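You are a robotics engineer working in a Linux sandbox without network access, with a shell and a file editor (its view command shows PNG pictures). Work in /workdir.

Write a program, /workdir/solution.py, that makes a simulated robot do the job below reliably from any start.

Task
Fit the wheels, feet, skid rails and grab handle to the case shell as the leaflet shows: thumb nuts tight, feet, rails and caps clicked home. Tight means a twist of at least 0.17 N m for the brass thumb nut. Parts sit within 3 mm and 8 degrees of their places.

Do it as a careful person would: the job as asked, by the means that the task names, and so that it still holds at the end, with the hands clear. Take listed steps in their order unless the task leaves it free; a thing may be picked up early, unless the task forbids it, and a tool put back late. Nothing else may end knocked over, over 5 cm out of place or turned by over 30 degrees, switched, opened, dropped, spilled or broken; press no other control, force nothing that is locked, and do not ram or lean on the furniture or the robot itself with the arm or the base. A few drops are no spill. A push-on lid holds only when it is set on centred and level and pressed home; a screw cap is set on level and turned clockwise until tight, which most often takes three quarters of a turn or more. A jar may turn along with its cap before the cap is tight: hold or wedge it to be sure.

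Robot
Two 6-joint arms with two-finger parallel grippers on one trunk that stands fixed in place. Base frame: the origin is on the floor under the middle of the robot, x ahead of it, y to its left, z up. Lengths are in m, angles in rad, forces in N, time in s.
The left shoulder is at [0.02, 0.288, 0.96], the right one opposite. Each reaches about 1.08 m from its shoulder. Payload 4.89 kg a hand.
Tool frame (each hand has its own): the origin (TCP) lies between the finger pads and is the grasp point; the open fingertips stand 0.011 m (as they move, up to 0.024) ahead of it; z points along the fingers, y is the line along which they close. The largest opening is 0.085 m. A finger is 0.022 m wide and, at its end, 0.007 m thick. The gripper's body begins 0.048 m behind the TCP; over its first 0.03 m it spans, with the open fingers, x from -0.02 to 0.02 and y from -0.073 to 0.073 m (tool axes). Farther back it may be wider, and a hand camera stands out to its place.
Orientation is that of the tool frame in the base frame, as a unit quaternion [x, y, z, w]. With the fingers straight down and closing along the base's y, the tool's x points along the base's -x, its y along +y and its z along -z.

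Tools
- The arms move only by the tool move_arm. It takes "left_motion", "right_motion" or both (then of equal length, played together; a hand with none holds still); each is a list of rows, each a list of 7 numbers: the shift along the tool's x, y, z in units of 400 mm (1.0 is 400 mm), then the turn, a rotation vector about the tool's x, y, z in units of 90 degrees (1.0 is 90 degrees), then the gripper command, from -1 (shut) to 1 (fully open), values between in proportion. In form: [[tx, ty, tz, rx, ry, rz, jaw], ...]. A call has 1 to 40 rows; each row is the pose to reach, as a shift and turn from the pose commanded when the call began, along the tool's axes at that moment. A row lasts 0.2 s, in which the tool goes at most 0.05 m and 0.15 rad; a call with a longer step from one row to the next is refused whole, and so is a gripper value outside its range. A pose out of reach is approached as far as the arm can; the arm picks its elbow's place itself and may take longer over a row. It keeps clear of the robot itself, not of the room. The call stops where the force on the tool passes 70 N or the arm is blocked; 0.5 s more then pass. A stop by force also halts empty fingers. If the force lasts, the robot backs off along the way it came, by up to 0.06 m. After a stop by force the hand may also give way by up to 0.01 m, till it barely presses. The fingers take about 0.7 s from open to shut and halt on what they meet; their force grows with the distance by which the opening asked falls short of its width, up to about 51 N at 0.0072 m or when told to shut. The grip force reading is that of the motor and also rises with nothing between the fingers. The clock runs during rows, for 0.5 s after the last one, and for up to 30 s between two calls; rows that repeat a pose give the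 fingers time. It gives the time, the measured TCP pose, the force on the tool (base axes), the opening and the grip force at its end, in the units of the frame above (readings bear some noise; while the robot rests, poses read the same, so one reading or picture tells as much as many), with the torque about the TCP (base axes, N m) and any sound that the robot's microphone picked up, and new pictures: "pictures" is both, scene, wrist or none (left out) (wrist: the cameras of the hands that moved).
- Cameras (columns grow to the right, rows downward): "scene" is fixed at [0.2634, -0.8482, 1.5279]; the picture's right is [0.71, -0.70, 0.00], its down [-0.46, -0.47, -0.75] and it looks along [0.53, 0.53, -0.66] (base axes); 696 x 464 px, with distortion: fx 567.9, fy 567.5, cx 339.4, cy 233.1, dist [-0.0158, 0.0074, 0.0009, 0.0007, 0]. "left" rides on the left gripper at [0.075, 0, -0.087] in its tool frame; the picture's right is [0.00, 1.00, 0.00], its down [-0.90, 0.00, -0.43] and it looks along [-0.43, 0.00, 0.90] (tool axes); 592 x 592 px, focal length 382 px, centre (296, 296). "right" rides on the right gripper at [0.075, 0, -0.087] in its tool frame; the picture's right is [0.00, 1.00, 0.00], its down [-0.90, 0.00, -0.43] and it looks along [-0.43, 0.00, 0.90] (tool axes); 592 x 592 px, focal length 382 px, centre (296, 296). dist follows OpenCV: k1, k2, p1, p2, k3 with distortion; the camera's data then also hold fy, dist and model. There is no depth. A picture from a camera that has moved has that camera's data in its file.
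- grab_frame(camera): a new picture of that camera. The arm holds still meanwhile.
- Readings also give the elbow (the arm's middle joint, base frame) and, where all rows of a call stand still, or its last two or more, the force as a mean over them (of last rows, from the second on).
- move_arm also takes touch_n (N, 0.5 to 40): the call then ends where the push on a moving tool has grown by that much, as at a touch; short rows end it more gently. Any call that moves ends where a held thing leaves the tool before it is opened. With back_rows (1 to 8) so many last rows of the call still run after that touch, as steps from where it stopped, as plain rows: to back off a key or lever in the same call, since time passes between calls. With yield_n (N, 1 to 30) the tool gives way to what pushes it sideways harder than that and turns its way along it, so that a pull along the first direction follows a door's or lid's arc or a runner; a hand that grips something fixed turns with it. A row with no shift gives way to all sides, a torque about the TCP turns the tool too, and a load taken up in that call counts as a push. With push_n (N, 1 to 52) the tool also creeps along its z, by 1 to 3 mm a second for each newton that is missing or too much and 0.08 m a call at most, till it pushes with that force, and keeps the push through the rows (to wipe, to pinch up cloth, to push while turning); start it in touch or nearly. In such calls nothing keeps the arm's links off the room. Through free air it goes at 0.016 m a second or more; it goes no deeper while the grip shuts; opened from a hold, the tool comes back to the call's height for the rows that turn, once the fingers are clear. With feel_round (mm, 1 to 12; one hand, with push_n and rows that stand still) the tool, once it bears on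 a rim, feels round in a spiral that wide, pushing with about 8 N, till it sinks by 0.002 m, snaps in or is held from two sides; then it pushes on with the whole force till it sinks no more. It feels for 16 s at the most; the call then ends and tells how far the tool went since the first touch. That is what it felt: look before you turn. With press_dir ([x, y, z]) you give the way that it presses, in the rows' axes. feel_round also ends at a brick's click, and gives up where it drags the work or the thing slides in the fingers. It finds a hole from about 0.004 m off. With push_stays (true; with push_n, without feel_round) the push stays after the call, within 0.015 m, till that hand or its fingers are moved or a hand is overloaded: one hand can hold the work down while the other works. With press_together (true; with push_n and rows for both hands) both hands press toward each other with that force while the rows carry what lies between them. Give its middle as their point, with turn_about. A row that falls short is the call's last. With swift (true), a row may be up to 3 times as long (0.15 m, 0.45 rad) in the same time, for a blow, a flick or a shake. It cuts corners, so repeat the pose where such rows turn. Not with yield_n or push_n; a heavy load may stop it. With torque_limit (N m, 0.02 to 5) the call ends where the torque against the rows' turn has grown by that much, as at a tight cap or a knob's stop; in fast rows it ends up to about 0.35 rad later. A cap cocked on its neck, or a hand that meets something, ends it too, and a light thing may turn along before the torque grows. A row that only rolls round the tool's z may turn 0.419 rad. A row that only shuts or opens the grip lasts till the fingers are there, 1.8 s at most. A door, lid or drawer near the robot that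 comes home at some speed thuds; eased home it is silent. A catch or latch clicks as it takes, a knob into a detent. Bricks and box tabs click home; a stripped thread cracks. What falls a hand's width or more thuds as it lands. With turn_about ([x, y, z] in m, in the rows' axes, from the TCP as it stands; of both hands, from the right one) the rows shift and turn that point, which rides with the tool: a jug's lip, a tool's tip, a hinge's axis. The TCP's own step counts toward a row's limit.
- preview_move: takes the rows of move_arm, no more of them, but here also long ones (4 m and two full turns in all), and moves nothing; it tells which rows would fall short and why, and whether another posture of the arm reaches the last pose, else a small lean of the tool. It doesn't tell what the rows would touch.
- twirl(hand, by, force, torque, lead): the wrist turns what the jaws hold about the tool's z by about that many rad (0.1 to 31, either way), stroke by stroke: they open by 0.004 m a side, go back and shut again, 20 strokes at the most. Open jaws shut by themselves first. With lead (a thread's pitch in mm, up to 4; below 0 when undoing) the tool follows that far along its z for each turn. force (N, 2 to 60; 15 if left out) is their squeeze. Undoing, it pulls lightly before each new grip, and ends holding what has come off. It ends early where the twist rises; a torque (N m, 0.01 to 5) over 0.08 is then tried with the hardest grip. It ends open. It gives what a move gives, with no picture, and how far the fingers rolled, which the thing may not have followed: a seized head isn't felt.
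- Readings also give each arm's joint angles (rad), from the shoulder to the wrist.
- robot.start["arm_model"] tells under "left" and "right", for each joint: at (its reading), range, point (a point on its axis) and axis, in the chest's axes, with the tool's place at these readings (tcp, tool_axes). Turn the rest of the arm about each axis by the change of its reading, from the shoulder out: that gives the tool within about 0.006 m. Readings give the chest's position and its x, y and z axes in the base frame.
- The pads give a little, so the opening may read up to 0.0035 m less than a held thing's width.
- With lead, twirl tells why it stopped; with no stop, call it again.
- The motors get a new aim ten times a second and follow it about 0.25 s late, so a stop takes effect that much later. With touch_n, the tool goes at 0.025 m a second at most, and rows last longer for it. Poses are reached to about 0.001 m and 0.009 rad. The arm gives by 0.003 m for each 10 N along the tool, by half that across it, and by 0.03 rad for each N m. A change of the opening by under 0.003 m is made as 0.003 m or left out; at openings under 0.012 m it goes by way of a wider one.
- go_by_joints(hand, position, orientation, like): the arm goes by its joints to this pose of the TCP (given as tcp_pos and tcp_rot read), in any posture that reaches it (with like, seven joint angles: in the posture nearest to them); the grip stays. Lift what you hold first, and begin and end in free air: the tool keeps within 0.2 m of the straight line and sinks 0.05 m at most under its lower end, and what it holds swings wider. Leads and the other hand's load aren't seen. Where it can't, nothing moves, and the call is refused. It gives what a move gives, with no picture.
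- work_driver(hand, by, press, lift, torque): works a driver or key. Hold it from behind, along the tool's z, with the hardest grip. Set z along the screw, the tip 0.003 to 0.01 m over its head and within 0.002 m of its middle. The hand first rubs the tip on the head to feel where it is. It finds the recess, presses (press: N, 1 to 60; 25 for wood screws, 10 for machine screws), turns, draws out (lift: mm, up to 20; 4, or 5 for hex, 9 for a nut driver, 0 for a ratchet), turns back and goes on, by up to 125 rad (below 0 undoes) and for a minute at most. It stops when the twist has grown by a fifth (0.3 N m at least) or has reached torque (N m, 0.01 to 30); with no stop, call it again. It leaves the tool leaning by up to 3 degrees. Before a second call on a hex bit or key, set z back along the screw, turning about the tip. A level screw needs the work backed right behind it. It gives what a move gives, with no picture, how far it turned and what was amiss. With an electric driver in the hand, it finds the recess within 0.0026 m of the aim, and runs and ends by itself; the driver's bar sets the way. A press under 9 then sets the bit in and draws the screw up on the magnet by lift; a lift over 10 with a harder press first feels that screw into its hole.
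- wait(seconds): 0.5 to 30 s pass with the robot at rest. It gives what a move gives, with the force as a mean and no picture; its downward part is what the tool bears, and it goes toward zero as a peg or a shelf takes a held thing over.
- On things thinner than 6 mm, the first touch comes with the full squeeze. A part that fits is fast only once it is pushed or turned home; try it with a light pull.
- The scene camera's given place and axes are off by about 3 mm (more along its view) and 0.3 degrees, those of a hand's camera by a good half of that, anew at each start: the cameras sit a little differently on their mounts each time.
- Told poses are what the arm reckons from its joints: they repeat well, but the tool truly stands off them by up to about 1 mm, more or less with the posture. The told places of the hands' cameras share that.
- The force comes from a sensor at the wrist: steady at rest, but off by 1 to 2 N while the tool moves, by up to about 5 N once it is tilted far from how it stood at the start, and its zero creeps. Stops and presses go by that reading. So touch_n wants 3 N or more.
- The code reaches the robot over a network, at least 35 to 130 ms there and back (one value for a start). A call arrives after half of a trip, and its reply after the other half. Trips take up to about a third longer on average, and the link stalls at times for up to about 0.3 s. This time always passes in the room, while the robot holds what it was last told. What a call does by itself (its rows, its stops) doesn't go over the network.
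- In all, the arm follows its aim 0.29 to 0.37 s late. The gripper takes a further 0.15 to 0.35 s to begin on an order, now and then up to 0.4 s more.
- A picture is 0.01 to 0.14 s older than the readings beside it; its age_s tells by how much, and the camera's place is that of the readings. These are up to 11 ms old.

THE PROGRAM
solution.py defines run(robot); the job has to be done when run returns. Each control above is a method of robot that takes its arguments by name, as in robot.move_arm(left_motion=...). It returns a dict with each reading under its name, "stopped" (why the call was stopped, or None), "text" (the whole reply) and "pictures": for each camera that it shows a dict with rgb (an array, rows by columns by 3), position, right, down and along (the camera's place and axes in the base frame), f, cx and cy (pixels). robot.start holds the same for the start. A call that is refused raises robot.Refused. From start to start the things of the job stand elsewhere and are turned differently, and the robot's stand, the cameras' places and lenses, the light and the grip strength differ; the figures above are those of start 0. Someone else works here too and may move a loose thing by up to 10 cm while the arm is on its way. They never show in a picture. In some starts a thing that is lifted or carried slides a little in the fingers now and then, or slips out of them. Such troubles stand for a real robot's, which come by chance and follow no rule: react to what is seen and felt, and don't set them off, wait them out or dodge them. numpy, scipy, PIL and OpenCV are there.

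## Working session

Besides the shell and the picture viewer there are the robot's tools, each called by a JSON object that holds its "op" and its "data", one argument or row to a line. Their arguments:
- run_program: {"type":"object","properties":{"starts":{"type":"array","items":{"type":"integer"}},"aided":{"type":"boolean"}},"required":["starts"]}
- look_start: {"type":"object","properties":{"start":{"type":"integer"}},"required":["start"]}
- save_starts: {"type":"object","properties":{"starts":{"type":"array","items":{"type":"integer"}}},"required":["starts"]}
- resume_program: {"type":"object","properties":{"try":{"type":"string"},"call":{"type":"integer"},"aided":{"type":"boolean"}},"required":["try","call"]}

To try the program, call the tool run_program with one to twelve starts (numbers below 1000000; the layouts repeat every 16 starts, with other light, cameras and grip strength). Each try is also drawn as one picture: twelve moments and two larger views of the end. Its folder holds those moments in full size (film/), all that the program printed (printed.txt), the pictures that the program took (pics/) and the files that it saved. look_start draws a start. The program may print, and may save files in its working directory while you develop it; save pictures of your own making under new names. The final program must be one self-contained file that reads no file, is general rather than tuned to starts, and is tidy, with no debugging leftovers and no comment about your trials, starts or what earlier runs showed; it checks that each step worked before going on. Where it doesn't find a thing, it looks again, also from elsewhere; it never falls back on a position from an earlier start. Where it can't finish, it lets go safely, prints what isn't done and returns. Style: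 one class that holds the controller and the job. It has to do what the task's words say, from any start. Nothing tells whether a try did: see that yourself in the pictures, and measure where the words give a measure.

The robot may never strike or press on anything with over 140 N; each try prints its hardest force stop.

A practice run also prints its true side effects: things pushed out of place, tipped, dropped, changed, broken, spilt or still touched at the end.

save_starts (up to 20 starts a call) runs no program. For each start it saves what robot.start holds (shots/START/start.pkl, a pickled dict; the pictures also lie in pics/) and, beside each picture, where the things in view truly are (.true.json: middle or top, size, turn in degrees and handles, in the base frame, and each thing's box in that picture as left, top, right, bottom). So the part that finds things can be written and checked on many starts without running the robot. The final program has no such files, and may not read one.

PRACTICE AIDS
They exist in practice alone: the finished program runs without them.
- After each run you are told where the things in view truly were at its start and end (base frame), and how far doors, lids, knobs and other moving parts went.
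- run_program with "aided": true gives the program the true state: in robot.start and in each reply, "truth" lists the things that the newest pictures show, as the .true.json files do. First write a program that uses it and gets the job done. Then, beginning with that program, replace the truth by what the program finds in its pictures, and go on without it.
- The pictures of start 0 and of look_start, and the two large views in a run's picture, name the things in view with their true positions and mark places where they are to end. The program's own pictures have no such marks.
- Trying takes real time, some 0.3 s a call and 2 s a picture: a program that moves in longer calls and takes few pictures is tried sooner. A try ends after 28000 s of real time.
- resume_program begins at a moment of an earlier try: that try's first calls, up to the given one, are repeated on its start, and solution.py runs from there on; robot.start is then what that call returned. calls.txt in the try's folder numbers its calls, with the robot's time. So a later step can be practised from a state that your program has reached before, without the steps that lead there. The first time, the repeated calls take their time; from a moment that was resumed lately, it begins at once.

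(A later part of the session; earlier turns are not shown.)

```bash
cd /workdir && sed -n 1,330p src/g_job.py
```

```text
    # ------------------------------------------------------------ taking and setting down

    def plan(self, part, start, targets, seating=False, grips=None):
        """The cheapest hand and hold for moving a part from a pose to one of some others; its cost is infinite if
        there is none."""
        sort, best, spins = part.sort, Record(cost=np.inf), np.array(part.sort.spins)
        at_target = self.room(self.heights([part, *self.fitted] if part is self.shell else [part]))
        own = self.heights() if part is self.shell else np.zeros(MAP_SHAPE, np.float32)
        stamp(own, sort.body, start)
        at_start = [np.maximum(heights, own) for heights in at_target]
        drop = EZ * (sort.drop * MM if seating else 0 if part is self.shell else LEAST_DROP)
        targets = np.vstack([shifted(target, drop) @ spins for target in targets])
        for pinch in sort.grips[:1 if seating else None] if grips is None else grips:
            ends = [Record(poses=start @ spins, points=hand_points(pinch.width + 2 * TAKE_GAP, pinch.width),
                           maps=at_start, limits={'skew': 0.5}),
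                    Record(poses=targets, points=releasing_points(pinch.width),
                           maps=at_target, limits={'dip': 0.4} if seating else {})]
            for hand in HANDS:
                cost, picks = best_hold(hand, pinch, ends, best.cost)
                if picks:
                    best = Record(cost=cost, part=part, hand=hand, pinch=pinch, start=picks[0][0],
                                  take=picks[0][1], target=shifted(picks[1][0], -drop))
        return best

    def plan_seating(self, part, start):
        return self.plan(part, start, [self.shell.pose @ seat for seat in self.free_seats(part.sort)], True)

    def free_seats(self, sort):
        return [seat for seat in sort.seats if not any(
            part.sort is sort and np.linalg.norm((part.seat - seat)[:3, 3]) < 10 * MM for part in self.fitted)]

    def places(self, part, resting, hands, keep_out=0):
        """Spot by spot, the best first, the poses in which a part could rest free on the table in one way."""
        free = self.table & (self.heights([part]) < TABLE + MM) & (keep_out == 0)
        space = cv2.distanceTransform(free, cv2.DIST_L2, 5) * CELL
        spots = np.argwhere(space[::8, ::8] > 30 * MM) * 8 * CELL + MAP_CORNER
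        costs = (10 * sum(np.maximum(stretch(hand, spots) - 0.78, 0) for hand in hands)
                 + 15 * np.maximum(80 * MM + part.sort.body.radius / 2 - space[cells(spots)], 0)
                 + np.linalg.norm(spots - part.pose[:2, 3], axis=1)
                 + sum(0.15 * (np.linalg.norm(spots - spot, axis=1) < 50 * MM) for spot in self.used_spots))
        for _ in range(min(8, len(spots))):
            spot = spots[costs.argmin()]
            costs[np.linalg.norm(spots - spot, axis=1) < 60 * MM] += 100
            poses = [pose for pose in yawed(part.sort, resting, spot)
                     if space[cells(apply(pose, part.sort.body.vertices))].min() > 14 * MM]
            if poses:
                yield poses

    def take(self, plan):
        """Looks at a part from close by and again just before the fingers reach it, grips it and measures how it sits
        in the fingers."""
        part, hand, width, body = plan.part, plan.hand, plan.pinch.width, plan.part.sort.body
        part.pose, views = plan.start, []
        self.set_opening(hand, width + 2 * TAKE_GAP)
        for sight in (-EZ, *SIGHTS[1:]):
            views.append(self.look_at(hand, middle_of(part), plan.take, 0.17 + 0.8 * body.radius, sight))
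            pose, match = self.measure(views, part, (3 * ON_TABLE, 8), (10 * ON_TABLE, 25))
            self.dev_fit('seen', part, pose, match)  # DEV
            if match > 0.55:
                break
        else:
            self.forget(part)
            raise self.Setback(f'the {part.sort.name} is not where it was')
        self.check_neighbours(views[0], part)
        grasp = pose @ inverse(part.pose) @ plan.take
        part.pose = pose
        view = self.look(hand, self.way_to(hand, shifted(grasp, EZ * 30 * MM)))
        pose, match = self.measure([view], part, (ON_TABLE, 6))
        self.dev_fit('near', part, pose, match)  # DEV
        if part is not self.shell and match < 0.4:
            raise self.Setback(f'the {part.sort.name} has moved')
        self.follow(hand, line(self.tool[hand], grasp, 4 * MM), touch_n=6)
        self.dev('down to grasp', self.reply['stopped'], (self.tool[hand] - grasp)[2, 3] * 1000)  # DEV
        if self.reply['stopped'] and (self.tool[hand] - grasp)[2, 3] > 1.5 * MM:
            raise self.Setback(f'the fingers met something beside the {part.sort.name}')
        self.set_opening(hand, 0)
        view = self.look(hand)
        pose, match = self.measure([view], part, ((0.7, 2, 0.4, 0.5, 0.5, 2), 8), ((4, 4, 1, 1, 1, 4), 25),
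                                   axes=level_axes(grasp))
        self.dev_fit('gripped', part, pose, match)  # DEV
        if not plan.pinch.least < self.opening[hand] < width + 4 * MM:
            raise self.Setback(f'the fingers missed the {part.sort.name}')
        if part is self.shell or match < 0.5:
            pose = part.pose
        part.pose, part.hand, part.width, part.hold = pose, hand, width, inverse(view.tool) @ pose
        self.held = part
        self.forget(part)

    def forget(self, part):
        self.loose = [other for other in self.loose if other is not part]

    def check_neighbours(self, view, part):
        """Calls for a new survey, once for each, where other loose parts are no longer in their places."""
        for other in self.loose:
            unchecked = other is not part and not hasattr(other, 'doubted')
            if unchecked and shows_bare_table(view, other.sort.body, other.pose):
                other.doubted = True
                raise self.Setback(f'a {other.sort.name} has moved')

    def holds(self):
        return self.held is not None and self.opening[self.held.hand] > 3 * MM

    def check_hold(self, view):
        """Measures anew how the held part sits in the fingers."""
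        part = self.held
        if not self.holds():
            raise self.Setback(f'the {part.sort.name} is no longer in the fingers')
        part.pose = view.tool @ part.hold
        pose, _ = self.measure([view], part, ((0.4, 0.4, 0.3, 0.4, 0.6, 0.4), 4), ((1, 0.5, 4, 0.5, 2, 0.5), 12),
                               ((3, 0.5, 6, 0.5, 5, 0.5), 30), axes=level_axes(view.tool),
                               centre=apply(view.tool, EZ * 15 * MM))
        self.dev_fit('in hand', part, pose, _)  # DEV
        part.hold = inverse(view.tool) @ pose

    def track_shell(self, view, focus):
        """Measures the shell anew, most exactly at a point given in its frame. Tells whether the view shows enough
        of it."""
        shell = self.shell
        if len(visible_edges(view, SHELL.body, shell.pose, self.screens(shell))) < 70:
            return False
        pose, match = self.measure([view], shell, (2 * ON_TABLE, 6), (10 * ON_TABLE, 30))
        self.dev_fit('shell', shell, pose, match)  # DEV
        if match > 0.68:
            pose = fit_pose([view], SHELL.body, pose, (1, 1, 1, 0.1, 0.1, 0.3), self.screens(shell), spread=2.5)[0]
            level = spin(heading(pose))
            shell.pose = shifted(level, (*(apply(pose, focus) - apply(level, focus))[:2], TABLE))
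        return match > 0.68

    def check_shell(self, view, focus=(0, 0, 0)):
        """Measures the shell in a view or, if that shows too little of it, in a look from above."""
        if not self.track_shell(view, focus):
            middle = apply(self.shell.pose, np.array(focus) * 0.7)
            if not self.track_shell(self.look_at(view.hand, middle, view.tool, 0.33), focus):
                raise self.Setback('the shell is not where it was')
            self.move(view.hand, self.way_to(view.hand, view.tool))

    def over(self, seat, height, offset=(0, 0)):
        """The tool pose that holds the part some mm over its seat."""
        return shifted(self.shell.pose @ seat, np.array([*offset, height]) * MM) @ inverse(self.held.hold)

    def feel_down(self, goal, force=6):
        hand = self.held.hand
        return self.follow(hand, line(self.tool[hand], goal, 3 * MM), touch_n=force)

    def insert(self, seat):
        """Lets the held part down onto its seat, trying round about where it stays on top of a peg. A nut can't sink,
        so it is let down until it stands on the middle of its stud."""
        hand, sort = self.held.hand, self.held.sort
        mouth = seat[:3, 3] + EZ * sort.entry * MM
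        view = self.look(hand, self.way_to(hand, within_reach(hand, self.over(seat, sort.entry + 40))))
        self.check_hold(view)
        self.check_shell(view, mouth)
        for offset in SEARCH * (sort is not NUT):
            self.feel_down(self.over(seat, sort.entry + 9, offset))
            view = self.look(hand)
            self.check_hold(view)
            if sort is NUT and self.held.hold[2, 2] > -math.cos(3 * DEGREE):
                raise self.Setback('the thumb nut has tilted in the fingers')
            self.track_shell(view, mouth)
            for height in (4.5, 2):
                self.feel_down(self.over(seat, sort.entry + height, offset))
            self.dev('off', self.misfit(seat) * 1000)  # DEV
            self.feel_down(self.over(seat, sort.drop or -2, offset))
            self.dev('down', sort.name, self.reply['stopped'], self.misfit(seat) * 1000)  # DEV
            *aside, height = self.misfit(seat) / MM
            if height < sort.slack and (sort is not NUT or math.hypot(*aside) < 0.6):
                return
        raise self.Setback(f'the {sort.name} does not go on')

    def misfit(self, seat):
        """Where the held part is, seen from its seat."""
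        return (self.tool[self.held.hand] @ self.held.hold)[:3, 3] - (self.shell.pose @ seat)[:3, 3]

    def let_go(self, part):
        """Opens the fingers a little and lifts them clear."""
        self.held = None
        self.open_to(part.hand, part.width + 2 * RELEASE_GAP)
        self.rise(part.hand, 60 * MM)

    def set_down(self, pose):
        """Sets the held part down on the table, or lets it go just above it if the fingers would touch first."""
        part = self.held
        above = within_reach(part.hand, shifted(pose, EZ * 30 * MM) @ inverse(part.hold))
        self.check_hold(self.look(part.hand, self.way_to(part.hand, above)))
        tool = pose @ inverse(part.hold)
        lift = max(TABLE + MM - apply(tool, np.vstack(hand_points(part.width)))[:, 2].min(), -1.5 * MM)
        self.feel_down(shifted(tool, EZ * (lift + 6 * MM)))
        self.feel_down(shifted(tool, EZ * lift), 3)
        self.dev('set down', part.sort.name, pose[:3, 3], pose[2, :3], lift * 1000, ((self.tool[part.hand] @ part.hold)[2, 3] - pose[2, 3]) * 1000)  # DEV
        self.let_go(part)
        self.used_spots.append(pose[:2, 3])
        found = self.identify(part.sort, apply(pose, part.sort.body.middle), [pose])
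        if not found:
            raise self.Setback(f'the {part.sort.name} is not where it was set down')
        self.loose.append(found)

    def put_away(self):
        """Sets the held part down wherever there is room."""
        part, lift = self.held, EZ * (LEAST_DROP + 3 * MM)
        pinch = Record(holds=inverse(part.hold)[None], costs=np.zeros(1))
        end = Record(points=releasing_points(part.width), maps=self.room(self.heights()), limits={'skew': 0.15})
        for resting in part.sort.stages + part.sort.rests[1:]:
            for poses in self.places(part, resting, [part.hand]):
                end.poses = shifted(np.vstack([pose @ np.array(part.sort.spins) for pose in poses]), lift)
                picks = best_hold(part.hand, pinch, [end])[1]
                if picks:
                    return self.set_down(shifted(picks[0][0], -lift))
        raise self.Setback(f'no room for the {part.sort.name}')

    def shift(self, plans):
        """Carries out the first of some plans that can be carried out. Tells whether there was one."""
        plan = next((plan for plan in plans if np.isfinite(plan.cost)), None)
        if plan:
            self.dev('shift', plan.part.sort.name, plan.hand, plan.cost, 'from', plan.start[2, :3], 'to', plan.target[2, :3], 'tilt', math.degrees(math.acos(min(-plan.take[2, 2], 1))))  # DEV
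            self.take(plan)
            self.set_down(plan.target)
        return plan is not None

    def leads_on(self, part, pose):
        """Whether a part that was set down in this pose could be seated next, or righted by a further stage."""
        sort = part.sort
        if same_way_up(sort, sort.comes, pose):
            return np.isfinite(self.plan_seating(part, pose).cost)
        if not same_way_up(sort, nearest_rest(sort, pose), pose):
            return True
        return any(np.isfinite(self.plan(part, pose, yawed(sort, stage, pose[:2, 3])).cost)
                   for stage in stages_to(sort, pose)[:-1])

    def staging_plans(self, part):
        """Plans that set a part down where a hand can take it on toward its seat, as far righted as can be."""
        seat = self.shell.pose @ self.free_seats(part.sort)[0]
        for stage in stages_to(part.sort, part.pose):
            upright = same_way_up(part.sort, stage, part.sort.comes)
            hands = {nearest_hand(pose[:3, 3]) for pose in (part.pose, seat if upright else part.pose)}
            for poses in self.places(part, stage, hands):
                if np.isfinite(self.plan(part, part.pose, poses).cost):
                    poses = [pose for pose in poses if self.leads_on(part, pose)]
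                    if poses:
                        yield self.plan(part, part.pose, poses)

    def moving_plans(self, part, keep_out=0):
        """Plans that move a part to a roomy place: with the same side up, or else gripped anyhow as it lies."""
        sort, hands = part.sort, [nearest_hand(part.pose[:3, 3])]
        for poses in self.places(part, nearest_rest(sort, part.pose), hands, keep_out):
            yield self.plan(part, part.pose, poses)
        places = list(self.places(part, rest(sort.body, part.pose[2, :3]), hands, keep_out))[:3]
        for pinch, poses in product(rough_grips(sort.body, part.pose), places):
            yield self.plan(part, part.pose, poses, grips=[pinch])

    def on_shell(self, part):
        return footprint(SHELL.body, self.shell.pose)[cells(middle_of(part))] > 0

    def beside_shell(self, part):
        return not self.on_shell(part) and shell_gaps(self.shell.pose, outline(part.sort.body, part.pose)) < ELBOW_ROOM

    def astray(self, part):
        """Whether a part leans on something or lies on the shell."""
        return self.on_shell(part) or not same_way_up(part.sort, nearest_rest(part.sort, part.pose), part.pose)

    def clearing_plans(self, part):
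        """Plans that take a part off what it lies on, move its neighbours away, but not from under it, or just move
        it elsewhere."""
        if self.astray(part):
            yield from self.moving_plans(part)
        own = footprint(part.sort.body, part.pose)
        distances, top = cv2.distanceTransform(1 - own, cv2.DIST_L2, 5) * CELL, part.pose[2, 3]
        gaps = [distances[footprint(other.sort.body, other.pose) > 0].min() for other in self.loose]
        for gap, other in sorted(zip(gaps, self.loose), key=lambda pair: pair[0]):
            if other is not part and gap < 70 * MM and not (gap == 0 and self.astray(part) and other.pose[2, 3] < top):
                yield from self.moving_plans(other, distances < 90 * MM)
        if not self.astray(part):
            yield from self.moving_plans(part)

    # ------------------------------------------------------------ bringing the shell within reach

    def berths(self, cramped):
        """The places for the shell from which the arms can do the rest of the job and which leave room beside some
        cramped parts, the best first, each with the parts that lie in the way there."""
        start = self.shell.pose
        steps = np.vstack([np.zeros(3), lattice((-22, -26, -18), (4, 22, 18), 2) * (0.01, 0.01, 5 * DEGREE)])
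        goals = level_poses(start[:2, 3] + steps[:, :2], heading(start) + steps[:, 2])
        costs = 3 * np.linalg.norm(steps[:, :2], axis=1) + 0.6 * np.abs(steps[:, 2]) + 0.8 * steps.any(1)
        corners = goals[:, None, :3, 3] + rectangle(-163, 163, -95, 95, 0) * MM @ goals[:, :3, :3].transpose(0, 2, 1)
        costs[(self.table[cells(corners)] == 0).any(1) & steps.any(1)] = np.inf
        for part in cramped:
            costs[shell_gaps(goals, outline(part.sort.body, part.pose)) < ELBOW_ROOM + 10 * MM] = np.inf
        for sort in (NUT, *STEPS[:3], *STEPS[5:]):
            parts = [part.pose[:3, 3] for part in self.loose if part.sort is sort]
            for seat in self.free_seats(sort):
                live = np.isfinite(costs)
                costs[live] += np.min([seat_effort(hand, goals[live], sort, seat)
                                       + 3 * (sum(stretch(hand, part) > 1 for part in parts) / max(len(parts), 1))
                                       for hand in HANDS], axis=0)
        live = np.isfinite(costs)
        steps, goals, costs = steps[live], goals[live], costs[live]
        shares = np.linspace(1 / 8, 1, 8)[:, None]
        ways = level_poses(start[:2, 3] + shares[..., None] * steps[:, :2], heading(start) + shares * steps[:, 2])
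        leaflet_foot = (self.leaflet > 0) & (self.leaflet < 0.03)
        obstacles = [np.argwhere(leaflet_foot[::4, ::4]) * 4 * CELL + MAP_CORNER]
        obstacles += [outline(thing.sort.body, thing.pose) for thing in self.racks + self.loose]
        fixed, hits = 1 + len(self.racks), np.zeros((len(obstacles), len(goals)), bool)
        for index, points in enumerate(obstacles):
            if len(points):
                margins = (8 * MM + (0 if cramped and index < fixed else 14 * MM) * shares) * steps.any(1)
                hits[index] = (shell_gaps(ways, points) < np.minimum(margins, shell_gaps(start, points) - MM)).any(0)
        costs += np.where(hits[:fixed].any(0), np.inf, 2 * hits[fixed:].sum(0))
        return [Record(pose=goals[k], cost=costs[k], moves=steps[k].any(),
                       blockers=[part for part, hit in zip(self.loose, hits[fixed:, k]) if hit])
                for k in np.argsort(costs)[:40] if np.isfinite(costs[k])]

    def slide_shell(self, plan):
        """Slides the shell by a fitted housing."""
        shell = self.shell
        self.take(plan)
        way = [pose @ inverse(shell.hold) for pose in line(shell.pose, plan.target, 6 * MM, 0.025)]
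        self.follow(plan.hand, way, touch_n=15)
        self.dev('slid', self.reply['stopped'])  # DEV
        shell.pose = self.tool[plan.hand] @ shell.hold
        shell.pose = level_poses(shell.pose[:2, 3], heading(shell.pose))
        self.let_go(shell)
        self.check_shell(self.look_at(plan.hand, middle_of(shell), self.tool[plan.hand], 0.33))

    def bring_shell(self, cramped=()):
        """Takes one step toward having the shell within reach and clear of some cramped parts: clears a part out of
        its way or slides it. Tells whether there was such a step."""
        grips = [pinch for pinch in SHELL.grips
                 if any(np.linalg.norm(pinch.point - part.seat[:3, 3]) < 30 * MM for part in self.fitted)]
        for berth in self.berths(cramped):
            self.dev('berth', berth.pose[:2, 3], math.degrees(heading(berth.pose)), berth.cost, [part.sort.name for part in berth.blockers])  # DEV
```

```bash
cd /workdir && sed -n 331,613p src/g_job.py
```

```text
            if not berth.moves:
                self.berth = self.shell.pose
                return True
            plan = self.plan(self.shell, self.shell.pose, [berth.pose], grips=grips)
            if np.isfinite(plan.cost):
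                if not berth.blockers:
                    self.slide_shell(plan)
                    self.berth = berth.pose if cramped else None
                    return True
                swept = sum(footprint(SHELL.body, pose) for pose in line(self.shell.pose, berth.pose))
                if any(self.shift(self.moving_plans(part, keep_out=grown(swept, 20))) for part in berth.blockers):
                    return True
        return False

    def shell_in_reach(self):
        if self.berth is None:
            return False
        corners = SHELL.body.vertices
        return np.abs(apply(self.berth, corners) - apply(self.shell.pose, corners)).max() < 10 * MM

    # ------------------------------------------------------------ making parts fast

    def roll(self, hand, angle, step, before=(0,), after=(), **options):
        """Rolls the tool round its z, with some mm along it before and after. Gives the reason if it is stopped."""
        count = max(math.ceil(abs(angle) / step), 1)
        rows = ([(depth, 0) for depth in before] + [(before[-1], angle * (k + 1) / count) for k in range(count)]
                + [(depth, angle) for depth in after])
        rows = [[0, 0, depth * MM / 0.4, 0, 0, turning / (math.pi / 2), self.jaw[hand]] for depth, turning in rows]
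        return self.play(hand, rows, **options)

    def screw_on(self, nut, free_turns):
        """Turns the nut between the fingers down till it is tight, briskly for so many turns. A light push in the
        first stroke makes the thread catch. The open fingers go back high enough to clear the wheel."""
        hand, turns, snug = nut.hand, 0, False
        start, sweep = nut_stroke(hand, self.tool[hand][:2, 3], heading(self.shell.pose))
        while not (snug and self.tighten(nut)):
            if turns > 10:
                raise self.Setback('the thumb nut does not get tight')
            self.set_opening(hand, 0)
            step = 0.4 if turns + sweep / (2 * math.pi) < free_turns else 0.12
            snug = self.roll(hand, sweep - wrist_turn(hand, start, self.tool[hand]), step, (0, 0.5 if turns else 1.5),
                             torque_limit=0.14)
            angle = wrist_turn(hand, start, self.tool[hand])
            turns += angle / (2 * math.pi)
            self.dev('stroke', turns, free_turns, snug and snug[:60], self.reply[hand + '_wrist_force'], self.reply[hand + '_ft_torque'], self.opening[hand] * 1000)  # DEV
            if abs(self.opening[hand] - nut.width) > 3 * MM:
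                raise self.Setback('the thumb nut is not in the fingers')
            self.set_opening(hand, nut.width + 2 * RELEASE_GAP)
            self.roll(hand, -angle, 0.4, (0, -7, -7), (-7,))
            self.move(hand, [start])
        nut.fast = True

    def tighten(self, nut):
        """Grips a nut and turns on in small steps. Tells whether the torque came up to that of a tight one."""
        hand = nut.hand
        zero = self.reply[hand + '_ft_torque'][2]
        self.open_to(hand, 0)
        for _ in range(12):
            self.roll(hand, 0.06, 0.06)
            self.dev('   twist', self.reply[hand + '_ft_torque'][2], zero)  # DEV
            if self.reply[hand + '_ft_torque'][2] - zero > TIGHT:
                return True
        return False

    def awaits_click(self, part):
        """Whether a part has to click home and hasn't been heard to."""
        points = [apply(part.seat, np.array(point) * MM) for point in part.sort.clicks]
        return bool(points) and not any(count_near(point, self.clicks) for point in points)

    def press_on(self, part, point):
        """Presses straight down on a point of a part with the shut fingertips, ever harder, till it clicks. Gives how
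        far the point then stands above its place."""
        top = apply(self.shell.pose @ part.seat, np.array(point) * MM)
        ways = list(product(np.arange(-180, 180, 10) * DEGREE, PRESSES))
        tools = np.array([upright_tool(top, yaw, lean * DEGREE) @ frame((-aside * MM, 0, -fingertip(0)))
                          for yaw, (lean, aside, _) in ways])
        maps, prices = self.room(self.heights([part])), [price for _, (_, _, price) in ways]
        costs = np.array([effort(hand, tools) + crowding(hand, tools, hand_points(0), maps) + prices
                          + 0.03 * np.abs(arm_posture(hand, tools)[0] - arm_posture(hand, self.tool[hand])[0]).sum(1)
                          + 0.3 * (hand != part.hand) for hand in HANDS])
        if not np.isfinite(costs).any():
            raise self.Setback(f'no room to press the {part.sort.name}')
        side, best = np.unravel_index(np.nanargmin(costs), costs.shape)
        hand, tool = HANDS[side], tools[best]
        self.dev('press way', part.sort.name, hand, ways[best], costs[side, best])  # DEV
        self.set_opening(hand, 0)
        self.move(hand, self.way_to(hand, shifted(tool, EZ * 20 * MM)))
        zero = np.array(self.reply[hand + '_wrist_force'])
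        self.follow(hand, line(self.tool[hand], shifted(tool, -EZ * 3 * MM), 3 * MM), touch_n=5)
        for _ in range(20):
            force = self.reply[hand + '_wrist_force'] - zero
            self.dev('   press', force, (self.tool[hand] - tool)[:3, 3] * 1000, not self.awaits_click(part))  # DEV
            if force[2] > (FIRM_PUSH if self.awaits_click(part) else 10):
                break
            step = np.r_[0.1 * force[:2], -min(2.5, 1 + 0.2 * (FIRM_PUSH - force[2]))] * MM
            self.move(hand, [shifted(self.tool[hand], step)])
        height = (self.tool[hand] - tool)[2, 3]
        self.rise(hand, 45 * MM)
        return height

    def press_home(self, part):
        """Presses on a part till it clicks. One that is down without a click is taken up again by the inspection."""
        for point in 2 * part.sort.clicks:
            height = self.press_on(part, point)
            self.dev('pressed', part.sort.name, not self.awaits_click(part), height * 1000)  # DEV
            if not self.awaits_click(part):
                return
        if abs(height) > 1.5 * MM:
            raise self.Setback(f'the {part.sort.name} does not click home')

    # ------------------------------------------------------------ the job

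    def at_seat(self, sort, pose, seat):
        """Whether a part in this pose stands at a seat, made fast or not."""
        have, want = apply(inverse(self.shell.pose) @ pose, sort.body.vertices), apply(seat, sort.body.vertices)
        error = np.maximum(np.abs(have.min(0) - want.min(0)), np.abs(have.max(0) - want.max(0)))
        return error[:2].max() < 4 * MM and error[2] < max(sort.slack, 5) * MM

    def check_seated(self, part, view):
        """Looks whether a part stands at its seat, in doubt from more sides; if not, it no longer counts as fitted."""
        self.check_shell(view, part.seat[:3, 3])
        views, middle = [view], apply(self.shell.pose @ part.seat, part.sort.body.middle)
        for sight in (None, *SIGHTS[1:]):
            if sight is not None:
                views.append(self.look_at(part.hand, middle, self.tool[part.hand], 0.17 + part.sort.body.radius, sight))
            pose, match = self.measure(views, part, ((1, 1, 1, 1, 1, 1), 5), ((1, 1, 6, 2, 2, 1), 20))
            self.dev_fit('fitted', part, pose, match)  # DEV
            if match > 0.5 and self.at_seat(part.sort, pose, part.seat):
                return
        self.fitted = [other for other in self.fitted if other is not part]
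        raise self.Setback(f'the {part.sort.name} is not at its seat')

    def count_in(self, part, seat):
        """From here on the part is one with the shell."""
        part.seat, part.fast, self.held = seat, False, None
        self.forget(part)
        self.fitted.append(part)

    def finish(self, part, view):
        """Checks a part that was let go on its seat, and makes it fast if it isn't yet."""
        hand = part.hand
        self.check_seated(part, view)
        if part.sort.clicks:
            self.press_home(part)
        elif part.sort is NUT and not part.fast:
            self.set_opening(hand, part.width + 2 * RELEASE_GAP)
            self.move(hand, self.way_to(hand, nut_stroke(hand, part.pose[:2, 3], heading(self.shell.pose))[0]))
            self.screw_on(part, 0)
            self.let_go(part)
        part.fast = True
        self.dev_save(part.sort.name)  # DEV

    def fit(self, plan):
        """Takes a part to its seat and makes it fast."""
        part, seat = plan.part, inverse(self.shell.pose) @ plan.target
        self.dev('plan', part.sort.name, plan.hand, plan.cost, 'lean', math.degrees(math.acos(min(-plan.take[2, 2], 1))))  # DEV
        self.take(plan)
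        if part.sort is NUT:
            start = nut_stroke(part.hand, plan.target[:2, 3], heading(self.shell.pose))[0]
            seat = seat @ spin(heading(start @ part.hold) - heading(plan.target))
        self.insert(seat)
        height = self.misfit(seat)[2]
        self.count_in(part, seat)
        if part.sort is NUT:
            self.screw_on(part, height / THREAD_PITCH - 1)
        self.let_go(part)
        self.finish(part, self.look(part.hand))

    def bring_on(self, parts):
        """Fits one of some like parts, or else moves it, its neighbours or the shell so that it can be fitted. Tells
        whether any of that could be done."""
        if parts[0].sort is HOUSING or self.shell_in_reach():
            plan = min((self.plan_seating(part, part.pose) for part in parts), key=lambda plan: plan.cost)
            if np.isfinite(plan.cost):
                self.fit(plan)
                return True
        if self.fitted and not self.shell_in_reach() and not any(map(self.astray, parts)):
            return self.bring_shell()
        if any(self.shift(plans(part)) for plans, part in product((self.staging_plans, self.clearing_plans), parts)):
            return True
        return any(self.bring_shell([part]) for part in parts if self.fitted and self.beside_shell(part))

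    def advance(self, sort):
        """Does the next thing that brings a part of this sort to its seat."""
        self.take_stock()
        parts = [part for part in self.loose if part.sort is sort]
        for part in parts:
            for seat in self.free_seats(sort):
                if self.at_seat(sort, part.pose, seat):
                    part.hand, part.width = nearest_hand(part.pose[:3, 3]), sort.grips[0].width
                    self.count_in(part, seat)
        for part in self.fitted:
            if not part.fast:
                middle = apply(self.shell.pose @ part.seat, sort.body.middle)
                return self.finish(part, self.look_at(part.hand, middle, self.tool[part.hand], 0.22))
        if not parts:
            raise self.Setback(f'no {sort.name} is to be seen')
        astray = [part for part in parts if self.astray(part)]
        if not (astray and self.bring_on(astray) or len(astray) < len(parts) and self.bring_on(parts)):
            raise self.Setback(f'no way to bring the {sort.name} to its seat')

    def free_hands(self):
        """Puts down what is held, or opens the fingers where they hold nothing, and lifts the hands clear."""
        part = self.held
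        if self.holds() and part is not self.shell:
            self.rise(part.hand, 40 * MM)
            self.put_away()
        self.held = None
        for hand in HANDS:
            if self.tool[hand][2, 3] < TABLE + 0.18:
                if self.jaw[hand] == -1:
                    self.open_to(hand, self.opening[hand] + 2 * RELEASE_GAP)
                self.rise(hand, TABLE + 0.18 - self.tool[hand][2, 3])

    def undone(self, sort):
        return sort.count - sum(part.sort is sort and part.fast for part in self.fitted)

    def attempt(self, action, *arguments):
        """Carries out an action, and tells whether that went without a setback."""
        try:
            action(*arguments)
        except (self.Setback, self.robot.Refused, ValueError) as setback:
            print(f'Setback: {setback}')
            self.in_doubt = True
            return False
        return True

    def take_stock(self):
        """At first and after a setback, frees the hands and finds out where everything is."""
        if self.in_doubt:
            self.free_hands()
            self.survey()
            self.in_doubt = False
            self.dev_save('survey')  # DEV

    def fit_all(self, sort):
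        """Fits the parts of one sort, and tells whether it could."""
        while undone := self.undone(sort):
            self.used_spots, self.vain_looks = [], {}
            for _ in range(PATIENCE):
                self.attempt(self.advance, sort)
                if self.undone(sort) < undone:
                    break
            else:
                return False
        return True

    def inspect(self):
        """Looks the finished shell over, half by half: the parts that hold the others must still be at their seats,
        and those that click must have been heard to."""
        self.take_stock()
        for side in (-1, 1):
            middle = apply(self.shell.pose, np.array([80 * side, 0, 60]) * MM)
            hand = nearest_hand(middle)
            self.set_opening(hand, FULL_OPENING)
            view = self.look_at(hand, middle, self.tool[hand], 0.3)
            for part in self.fitted:
                if (part.sort.clicks or part.sort is NUT) and part.seat[0, 3] * side > 0:
                    self.check_seated(part, view)
        for part in self.fitted:
            if self.awaits_click(part):
                part.fast = False
                raise self.Setback(f'the {part.sort.name} has not clicked')

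    def withdraw(self):
        self.free_hands()
        for hand in HANDS:
            self.move(hand, self.route(hand, PARKED[hand]))

    def work(self):
        """Does the leaflet's steps in their order, as far as it gets, and leaves the hands empty and clear."""
        for _ in range(3):
            if not all(self.fit_all(sort) for sort in STEPS) or self.attempt(self.inspect):
                break
        for _ in range(3):
            if self.attempt(self.withdraw):
                break
        left = [f'{self.undone(sort)} x {sort.name}' for sort in STEPS if self.undone(sort)]
        print('Not fitted: ' + ', '.join(left) if left else 'All parts are fitted.')


def run(robot):
    CaseFitter(robot).work()
```

```bash
cd /workdir && cat src/e_plan.py src/b_arm.py; cat dev.py; cat x9.py; cat lg.sh
```

```text
# ---------------------------------------------------------------- planning grasps

TAKE_GAP, RELEASE_GAP, LEAST_DROP, ELBOW_ROOM = 6 * MM, 3 * MM, 6 * MM, 45 * MM
THREAD_PITCH, TIGHT, FIRM_PUSH = 1 * MM, 0.26, 56
# Ways to press: the lean in degrees, the point of the fingertips' ends that bears in mm along x, and the price.
PRESSES = ((0, 0, 0), (0, 4, 0.5), (0, -4, 0.5), (10, 10, 2), (20, 10, 3))
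SEARCH = np.vstack([(0, 0), ring(0.9, 0, sides=6)[[0, 3, 1, 4, 2, 5], :2], ring(1.7, 0, sides=8)[:, :2]])
MARGINS = ((1, np.inf), (2, 0.3), (4, 0.1))
WRIST_BALL = np.vstack([ring(60 * math.cos(a), -60 * math.sin(a), sides=8) for a in (0, 0.6, 1.2)]) * MM
SIGHTS = unit(np.array([(0.7, 0, -1), (0, 0.6, -1), (0, -0.6, -1)]))
CLEAR_SIGHT = unit(np.array([-0.17, 0, 1]))


def upright_tool(position, yaw=0.0, lean=0.0):
    """Fingers down; a lean swings them away from the camera."""
    return frame(position, turn(EZ * yaw) @ DOWN @ turn(-EY * lean))


def hand_points(opening, shut_to=None):
    """Points of the fingers and of the rest of the hand; the fingertips as far ahead as at the narrower opening."""
    fingers, others = gripper_points(round(min(opening, FULL_OPENING) / MM))
    return fingers + EZ * (fingertip(shut_to or opening) - fingertip(opening)), others


def releasing_points(width):
    fingers, others = hand_points(width + 2 * RELEASE_GAP)
    return np.vstack([fingers, hand_points(width)[0]]), others


def effort(hand, poses, headroom=40 * MM, dip=1, skew=0.07):
    """How awkward each tool pose is for the arm: infinite where it is out of reach, its fingers close too far off
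    the level or its camera's side dips too far."""
    cost = np.full(poses.shape[:-2], np.inf)
    level = (np.abs(poses[..., 2, 1]) < skew) & (poses[..., 2, 2] < -0.45) & (poses[..., 2, 0] > -dip)
    poses = poses[level]
    joints = arm_posture(hand, poses)[0]
    strain = (2 * np.arccos(np.minimum(-poses[:, 2, 2], 1)) ** 2 + 0.5 * np.maximum(-poses[:, 2, 0], 0)
              + 3 * np.abs(poses[:, 2, 1]) + np.maximum(0.6 - joints[:, 2], 0) + 0.01 * joints[:, 5] ** 2)
    cost[level] = np.where(reachable(hand, poses) & reachable(hand, shifted(poses, EZ * headroom)), strain, np.inf)
    return cost


def placed_points(hand, poses, points):
    """Points that ride with the tool, and points on the wrist, for each tool pose."""
    wrist = arm_posture(hand, poses)[1][:, :, None] + WRIST_BALL
    return np.concatenate([points @ poses[:, :3, :3].transpose(0, 2, 1) + poses[:, None, :3, 3],
                           np.nan_to_num(wrist.reshape(len(poses), -1, 3))], axis=1)


def crowding(hand, poses, points, maps):
    """How near the hand comes to things at each tool pose: infinite where it would touch them."""
    fingers, others = points
    where = placed_points(hand, poses, np.vstack([fingers, others]))
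    where[:, :len(fingers), 2] -= 1 * MM
    where[:, len(fingers):, 2] -= 4 * MM
    index, cost = cells(where), np.zeros(len(poses))
    for heights, (_, price) in zip(maps, MARGINS):
        cost += np.where((heights[index] > where[..., 2]).any(1), price, 0)
    return cost


def best_hold(hand, pinch, ends, bound=np.inf):
    """The cheapest way to hold a thing that suits every end of a move. An end gives the poses that the thing may have
    there, the hand's points, the maps and the limits. Gives the cost and each end's pose of thing and tool."""
    first = ends[0].poses[None] @ pinch.holds[:, None]
    suited = np.isfinite(effort(hand, first, **ends[0].limits)).any(1)
    tools = [end.poses[None] @ pinch.holds[suited, None] for end in ends]
    efforts = [effort(hand, poses, **end.limits) for end, poses in zip(ends, tools)]
    least = pinch.costs[suited] + sum(costs.min(1) for costs in efforts)
    best = None
    for hold in np.argsort(least):
        if least[hold] >= bound:
            break
        total, picks = pinch.costs[suited][hold], []
        for end, options, costs in zip(ends, tools, efforts):
            usable = np.flatnonzero(total + costs[hold] < bound)
            if not len(usable):
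                total = np.inf
                break
            costs = costs[hold, usable] + crowding(hand, options[hold, usable], end.points, end.maps)
            total += costs.min()
            picks.append((end.poses[usable[costs.argmin()]], options[hold, usable[costs.argmin()]]))
        if total < bound:
            bound, best = total, picks
    return (bound, best) if best else (np.inf, None)


def level_axes(tool):
    """Level axes with y along the line on which the fingers close."""
    across = unit(tool[:3, 1] * (1, 1, 0))
    return np.c_[np.cross(across, EZ), across, EZ]


def stretch(hand, points):
    """How far points lie from an arm's base, seen from above."""
    return np.linalg.norm(points[..., :2] - (ARM_BASE * MIRROR[hand])[:2], axis=-1)


def nearest_hand(point):
    return min(HANDS, key=lambda hand: stretch(hand, point))


def middle_of(thing):
    return apply(thing.pose, thing.sort.body.middle)


def count_near(point, others):
    return sum(np.linalg.norm((point - other)[:2]) < 20 * MM for other in others)


def level_poses(places, yaws):
    poses = np.tile(np.eye(4), (*np.shape(yaws), 1, 1))
    poses[..., 0, 0] = poses[..., 1, 1] = np.cos(yaws)
    poses[..., 1, 0], poses[..., 0, 1] = np.sin(yaws), -np.sin(yaws)
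    poses[..., :2, 3], poses[..., 2, 3] = places, TABLE
    return poses


def heading(pose):
    return math.atan2(pose[1, 0], pose[0, 0])


def shell_gaps(poses, points):
    """For each pose of the shell, how far the nearest of some points lies outside its outline."""
    local = np.abs((points[:, :2] - poses[..., None, :2, 3]) @ poses[..., :2, :2])
    return np.linalg.norm(np.maximum(local - np.array([150, 82]) * MM, 0), axis=-1).min(-1) - 20 * MM


def seat_effort(hand, shells, sort, seat):
    """For each pose of the shell, how awkward it is for a hand to seat a part."""
    across = math.pi / 2 * (sort is not HANDLE)
    leans = [0] if sort in (NUT, CAP) else [-30, -15, 0, 15, 30]
    tools = np.array([upright_tool(seat[:3, 3] + EZ * 40 * MM, across + yaw, lean * DEGREE)
                      for yaw in (0, math.pi) for lean in leans])
    return effort(hand, shells[:, None] @ tools, 60 * MM).min(1)


def wrist_turn(hand, start, end):
    """How far the wrist rolls about the tool's z between two poses."""
    first, last = arm_posture(hand, np.array([start, end]))[0][:, 5]
    return (last - first) * MIRROR[hand][1]


def nut_stroke(hand, stud, shell_heading):
    """The longest clockwise stroke on a stud that begins and ends with the fingers aside from the wheel: the tool's
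    first pose and the angle."""
    aside = upright_tool((*stud, TABLE + 90.5 * MM + fingertip(NUT.grips[0].width)), shell_heading + math.pi / 2)
    roll = arm_posture(hand, aside)[0][5] * MIRROR[hand][1]
    first = roll % math.pi - math.pi
    begin, end = max(first - 0.55, JOINT_LOW[5] + 0.02), min(first + math.pi + 0.55, JOINT_HIGH[5] - 0.02)
    return aside @ spin(begin - roll), end - begin


# ---------------------------------------------------------------- the arms

ARM_BASE = np.array([0.06, -0.42, 0.96])
UPPER_ARM, FOREARM, SIDE_STEP, WRIST, HAND = 0.425, 0.392, 0.134, 0.1, 0.242
JOINT_LOW = np.array([-2.8, -1.5, 0.25, -1.0, 0.4, -2.9])
JOINT_HIGH = np.array([2.8, 1.85, 2.7, 3.0, 2.75, 2.9])
MIRROR = {'left': np.array([1.0, -1, 1]), 'right': np.ones(3)}
FULL_OPENING = 85 * MM
CAMERA = np.array([75, 0, -87]) * MM
DOWN = turn(EY * math.pi)


def arm_posture(hand, poses):
    """For tool poses, the joint angles (NaN out of reach) and the places of the wrist's three housings."""
    mirror = MIRROR[hand]
    axes = poses[..., :3, :3] * np.outer(mirror, mirror)
    ahead = axes[..., 2]
    outer = poses[..., :3, 3] * mirror - ARM_BASE - HAND * ahead
    with np.errstate(invalid='ignore'):
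        pan = np.arctan2(outer[..., 1], outer[..., 0]) - np.arcsin(SIDE_STEP / np.hypot(outer[..., 0], outer[..., 1]))
        out = np.stack([np.cos(pan), np.sin(pan), 0 * pan], -1)
        side = np.cross(EZ, out)
        link = unit(np.cross(ahead, side))
        inner = outer - WRIST * link
        far, high = (inner * out).sum(-1), inner[..., 2]
        elbow = np.arccos((far ** 2 + high ** 2 - UPPER_ARM ** 2 - FOREARM ** 2) / (2 * UPPER_ARM * FOREARM))
        lift = np.arctan2(far, high) - np.arctan2(FOREARM * np.sin(elbow), UPPER_ARM + FOREARM * np.cos(elbow))
        joints = np.stack([pan, lift, elbow, lift + elbow - np.arctan2(-link[..., 2], (link * out).sum(-1)),
                           np.arccos((ahead * side).sum(-1)),
                           np.arctan2((link * axes[..., 1]).sum(-1), -(link * axes[..., 0]).sum(-1))], -1)
    return joints, (np.stack([outer, inner, inner - SIDE_STEP * side], -2) + ARM_BASE) * mirror


def tool_pose(hand, joints):
    pan, lift, elbow, tilt, bend, roll = joints
    out, side = np.array([math.cos(pan), math.sin(pan), 0]), np.array([-math.sin(pan), math.cos(pan), 0])
    link = math.cos(lift + elbow - tilt) * out - math.sin(lift + elbow - tilt) * EZ
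    ahead = math.cos(bend) * side + math.sin(bend) * np.cross(side, link)
    across = -math.cos(roll) * link - math.sin(roll) * np.cross(ahead, link)
    position = ARM_BASE + SIDE_STEP * side + WRIST * link + HAND * ahead
    for length, angle in ((UPPER_ARM, lift), (FOREARM, lift + elbow)):
        position = position + length * (math.sin(angle) * out + math.cos(angle) * EZ)
    mirror = MIRROR[hand]
    return frame(position * mirror, np.c_[across, np.cross(ahead, across), ahead] * np.outer(mirror, mirror))


def reachable(hand, poses):
    joints = arm_posture(hand, poses)[0]
    return ((joints > JOINT_LOW) & (joints < JOINT_HIGH)).all(-1)


def within_reach(hand, pose):
    """The pose, drawn level toward the arm's base until the arm spans the distance."""
    inward = unit((ARM_BASE * MIRROR[hand] - pose[:3, 3]) * (1, 1, 0))
    options = shifted(np.tile(pose, (200, 1, 1)), np.arange(200)[:, None] * 2 * MM * inward)
    return options[np.argmax(arm_posture(hand, options)[0][:, 2] > JOINT_LOW[2] - 0.05)]


def fingertip(opening):
    """How far the fingertips stand ahead of the tool's origin."""
    return math.sqrt((57.1 * MM) ** 2 - (opening / 2 - 4.9 * MM) ** 2) - 32.9 * MM


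@lru_cache(None)
def gripper_solids(millimetres):
    """The fingers at an opening, and the rest of the hand."""
    half, tip = millimetres / 2, fingertip(millimetres * MM) / MM
    knuckle = [(13, half + 2, tip - 38), (13, half + 14, tip - 38), (13, half + 30, tip - 44),
               (18, half + 2, tip - 55), (13, half + 31, tip - 52), (19.5, 7, -80),
               (14, 61 + 0.08 * millimetres, -60 - 0.33 * millimetres)]
    fingers = [box(-11, 11, half, half + 7, tip - 37.5, tip), box(-7.5, 7.5, half + 5, half + 12, tip - 40, tip - 7)]
    camera = np.array([(x, y, z) for y in (-16, 16) for x, z in ((64, -91), (84, -80), (100, -108), (79, -119))])
    rest_of_hand = [np.vstack([rectangle(-20, 20, -21, 21, -48), box(-30, 30, -40, 40, -105, -78)]),
                    lathe([(38, -200), (38, -100)], sides=12), box(-56, -30, -16, 16, -126, -79), camera]
    return mirrored(fingers, EY), mirrored([np.vstack(mirrored([np.array(knuckle)], EX))], EY) + rest_of_hand


@lru_cache(None)
def gripper_body(millimetres):
    """What of the hand can stand in its camera's picture."""
    fingers, others = gripper_solids(millimetres)
    return solid_body(fingers + others[:3])


@lru_cache(None)
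def gripper_points(millimetres):
    fingers, others = gripper_solids(millimetres)
    return skin(fingers, 5), skin(others, 10)
import os; os.environ['OPENBLAS_NUM_THREADS']='1'
import glob,pickle,time,json,sys
sys.path.insert(0,'/workdir')
from vt import sheet
_src=''.join(open(f).read() for f in sorted(glob.glob('/workdir/src/*.py')))
open('/tmp/all.py','w').write(_src)
exec(compile(_src,'/tmp/all.py','exec'))
np.set_printoptions(precision=3,suppress=True,linewidth=160)
PAL=np.array([(255,0,255),(120,160,255),(0,0,0),(128,128,128),(255,255,255),(0,150,150),(255,0,0),(255,128,0),(255,255,0),(160,110,60)],np.uint8)
def overlay(view,items,scale=2,crop=True,gamma=0.7,others=(),pad=25):
    W=[project(view,apply(p,b.points[visible_edges(view,b,p,others)])) for b,p in items]
    W=np.vstack(W+[np.zeros((0,2))])
    lo,hi=np.array([0,0]),np.array([592,592])
    if crop and len(W): lo=np.maximum(W.min(0)-pad,0).astype(int);hi=np.minimum(W.max(0)+pad,592).astype(int)
    im=(255*(view.rgb[lo[1]:hi[1],lo[0]:hi[0]]/255.)**gamma).astype(np.uint8)
    im=cv2.resize(im,None,fx=scale,fy=scale,interpolation=cv2.INTER_CUBIC)
    for w in W:
        p=((w-lo+.5)*scale-.5).round().astype(int)
        if 0<=p[0]<im.shape[1] and 0<=p[1]<im.shape[0]: im[p[1]:p[1]+(scale>1.5)+1,p[0]:p[0]+(scale>1.5)+1]=(0,255,0)
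    return im
def rawview(c,opening=0.085,gain=None):
    cam=camera_pose(c); a=math.asin(0.43)
    mount=frame(CAMERA,np.array([[0,1,0],[-math.cos(a),0,-math.sin(a)],[-math.sin(a),0,math.cos(a)]]).T)
    v=Record(pose=cam,f=c['f'],centre=np.array([c['cx']-.5,c['cy']-.5]),rgb=c['rgb'],image=GAMMA[c['rgb']],tool=cam@inverse(mount),gripper=gripper_body(round(opening/MM)))
    v.labels=colour_labels(v.rgb,np.ones(3) if gain is None else gain); v.labels[grown(silhouette(v,v.gripper,v.tool),4)>0]=0
    return v
exec(open('/workdir/devwrap.py').read())
@lru_cache(None)
def calls(run):
    out={}
    with open(f'/workdir/runs/{run}/calls.pkl','rb') as f:
        while True:
            try: n,name,kw,r=pickle.load(f)
            except EOFError: break
            out[n]=(name,kw,r)
    return out
@lru_cache(None)
def _picmap(run):
    c=calls(run); m={}
    for h in HANDS:
        ns=[n for n in sorted(c) if c[n][0]!='start' and h in c[n][2]['pictures']]
        fs=sorted(glob.glob(f'/workdir/runs/{run}/pics/*_{h}.png'),key=lambda f:int(os.path.basename(f).split('_')[0]))
        m.update({(n,h):f for n,f in zip(ns[::-1],fs[::-1])})
    return m
def picfile(run,n,h): return _picmap(run)[n,h]
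def pic(run,n,h): return np.ascontiguousarray(cv2.imread(picfile(run,n,h))[:,:,::-1])
class Replay:
    class Refused(Exception): pass
    class End(BaseException): pass
    def __init__(s,run,first=0):
        s.run=run; s.c=calls(run); s.n=first; s.start=s.c[first][2] if first in s.c else s.c[0][2]; s.t=0
    def __getattr__(s,name):
        def call(**kw):
            s.n+=1
            if s.n not in s.c: raise s.End()
            nm,_,r=s.c[s.n]; assert nm==name,(s.n,nm,name); r=dict(r); s.t=r.get('time',0)
            r['pictures']={h:dict(p,rgb=pic(s.run,s.n,h)) for h,p in r['pictures'].items()}
            return r
        return call
def load(run,n=0):
    J=CaseFitter(Replay(run,n))
    if n: J.__dict__.update(_U(io.BytesIO(zlib.decompress(open(f'/workdir/runs/{run}/state_{n}.z','rb').read()))).load()); J.note(J.robot.start)
    return J
def viewof(J,run,n):
    r=calls(run)[n][2]; h=list(r['pictures'])[0]; keep=J.robot
    J.robot=Replay(run,n-1); J.move=lambda *a,**k: J.note(J.robot.move_arm()); v=J.look(h); del J.move; J.robot=keep
    return v
def fits(run):
    out=[]
    with open(f'/workdir/runs/{run}/fits.pkl','rb') as f:
        while True:
            try: out.append(pickle.load(f))
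            except EOFError: return out
def hmap(J):
    im=np.clip((J.heights()-TABLE)*1800+40*J.table,0,255).astype(np.uint8); return np.dstack([im]*3)[::-1,::-1]
os.chdir('/tmp')
_sheet=sheet
def sheet(ims,cols,fn='v/a.png',*a,**k): _sheet(ims,cols,'/workdir/'+fn,*a,**k)
def fitsheet(run,lo=0,hi=10**9,cols=4,scale=1.0,tags=None,crop=0):
    by={}
    for n,tag,name,h,W,pose,start,cam in fits(run):
        if lo<=n<=hi and (tags is None or tag in tags): by.setdefault((n,h),[]).append((tag,name,W))
    ims=[]
    for (n,h),L in by.items():
        try: im=pic(run,n,h)
        except KeyError: continue
        im=(255*(im/255.)**0.7).astype(np.uint8); lo_=np.zeros(2)
        if crop:
            c=L[-1][2].mean(0); lo_=np.clip(c-crop/2,0,592-crop).astype(int); im=im[lo_[1]:lo_[1]+crop,lo_[0]:lo_[0]+crop]
        im=cv2.resize(im,None,fx=scale,fy=scale,interpolation=cv2.INTER_CUBIC if scale>1 else cv2.INTER_AREA)
        for k,(tag,name,W) in enumerate(L):
            for p in ((W-lo_+.5)*scale-.5).round().astype(int):
                if 0<=p[0]<im.shape[1] and 0<=p[1]<im.shape[0]: im[p[1],p[0]]=[(0,255,0),(255,0,255),(255,255,0)][k%3]
        cv2.putText(im,f"{n} "+','.join(f'{t} {m}' for t,m,_ in L)[:50],(3,14),0,0.45,(255,0,0),1)
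        ims.append(im)
    sheet(ims,cols)
def picsheet(run,ns,cols=4,scale=1.0,gamma=0.7):
    ims=[]
    for n in ns:
        for h in calls(run)[n][2]['pictures']:
            im=pic(run,n,h).copy(); cv2.putText(im,f'{n} {h}',(3,20),0,0.7,(255,0,0),2); ims.append(im)
    sheet(ims,cols,scale=scale,gamma=gamma)
SORTS=_SORTS
def stateat(R,n):
    ns=sorted(int(f.split('_')[-1][:-2]) for f in glob.glob(f'/workdir/runs/{R}/state_*.z'))
    return load(R,min([k for k in ns if k>=n]+[ns[-1]]))
import re
def piccalls(R,n,k): return [m for m in sorted(calls(R)) if m<=n and calls(R)[m][0]!='start' and calls(R)[m][2]['pictures']][-k:]
def statebefore(R,n):
    ns=sorted(int(f.split('_')[-1][:-2]) for f in glob.glob(f'/workdir/runs/{R}/state_*.z'))
    return load(R,max([k for k in ns if k<=n]+[ns[0]]))
def logof(R):
    f=f'/workdir/runs/{R}/log.txt'
    return open(f if os.path.exists(f) else f'/workdir/runs/{R}/printed.txt').read().splitlines()
def surveyviews(R,n):
    J=statebefore(R,n); J.held=None
    return J,[viewof(J,R,m) for m in piccalls(R,n,10)]
PATIENCE = 8
def run(robot):
    J = make(robot)
    sort = next(s for s in STEPS if J.undone(s))
    print('The step is done:', J.fit_all(sort))
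    if sort is CAP: J.work()
    else: J.withdraw()
#!/bin/bash
# lg.sh run width: the notable lines of a run
grep -v "6dof\|shell shell\|^    \|   press\|stroke\|twist\| off \|in hand\|seen \|gripped\|fitted .* e0\|torque grew\|shell fits\|=====\|mount\|duel\|identified\|missing \[\]\|move_arm" runs/$1/log.txt | sed 's/np.float64//g; s/; the commanded pose is now the measured one//; s/stopped in row/row/' | cut -c1-${2:-170}
```

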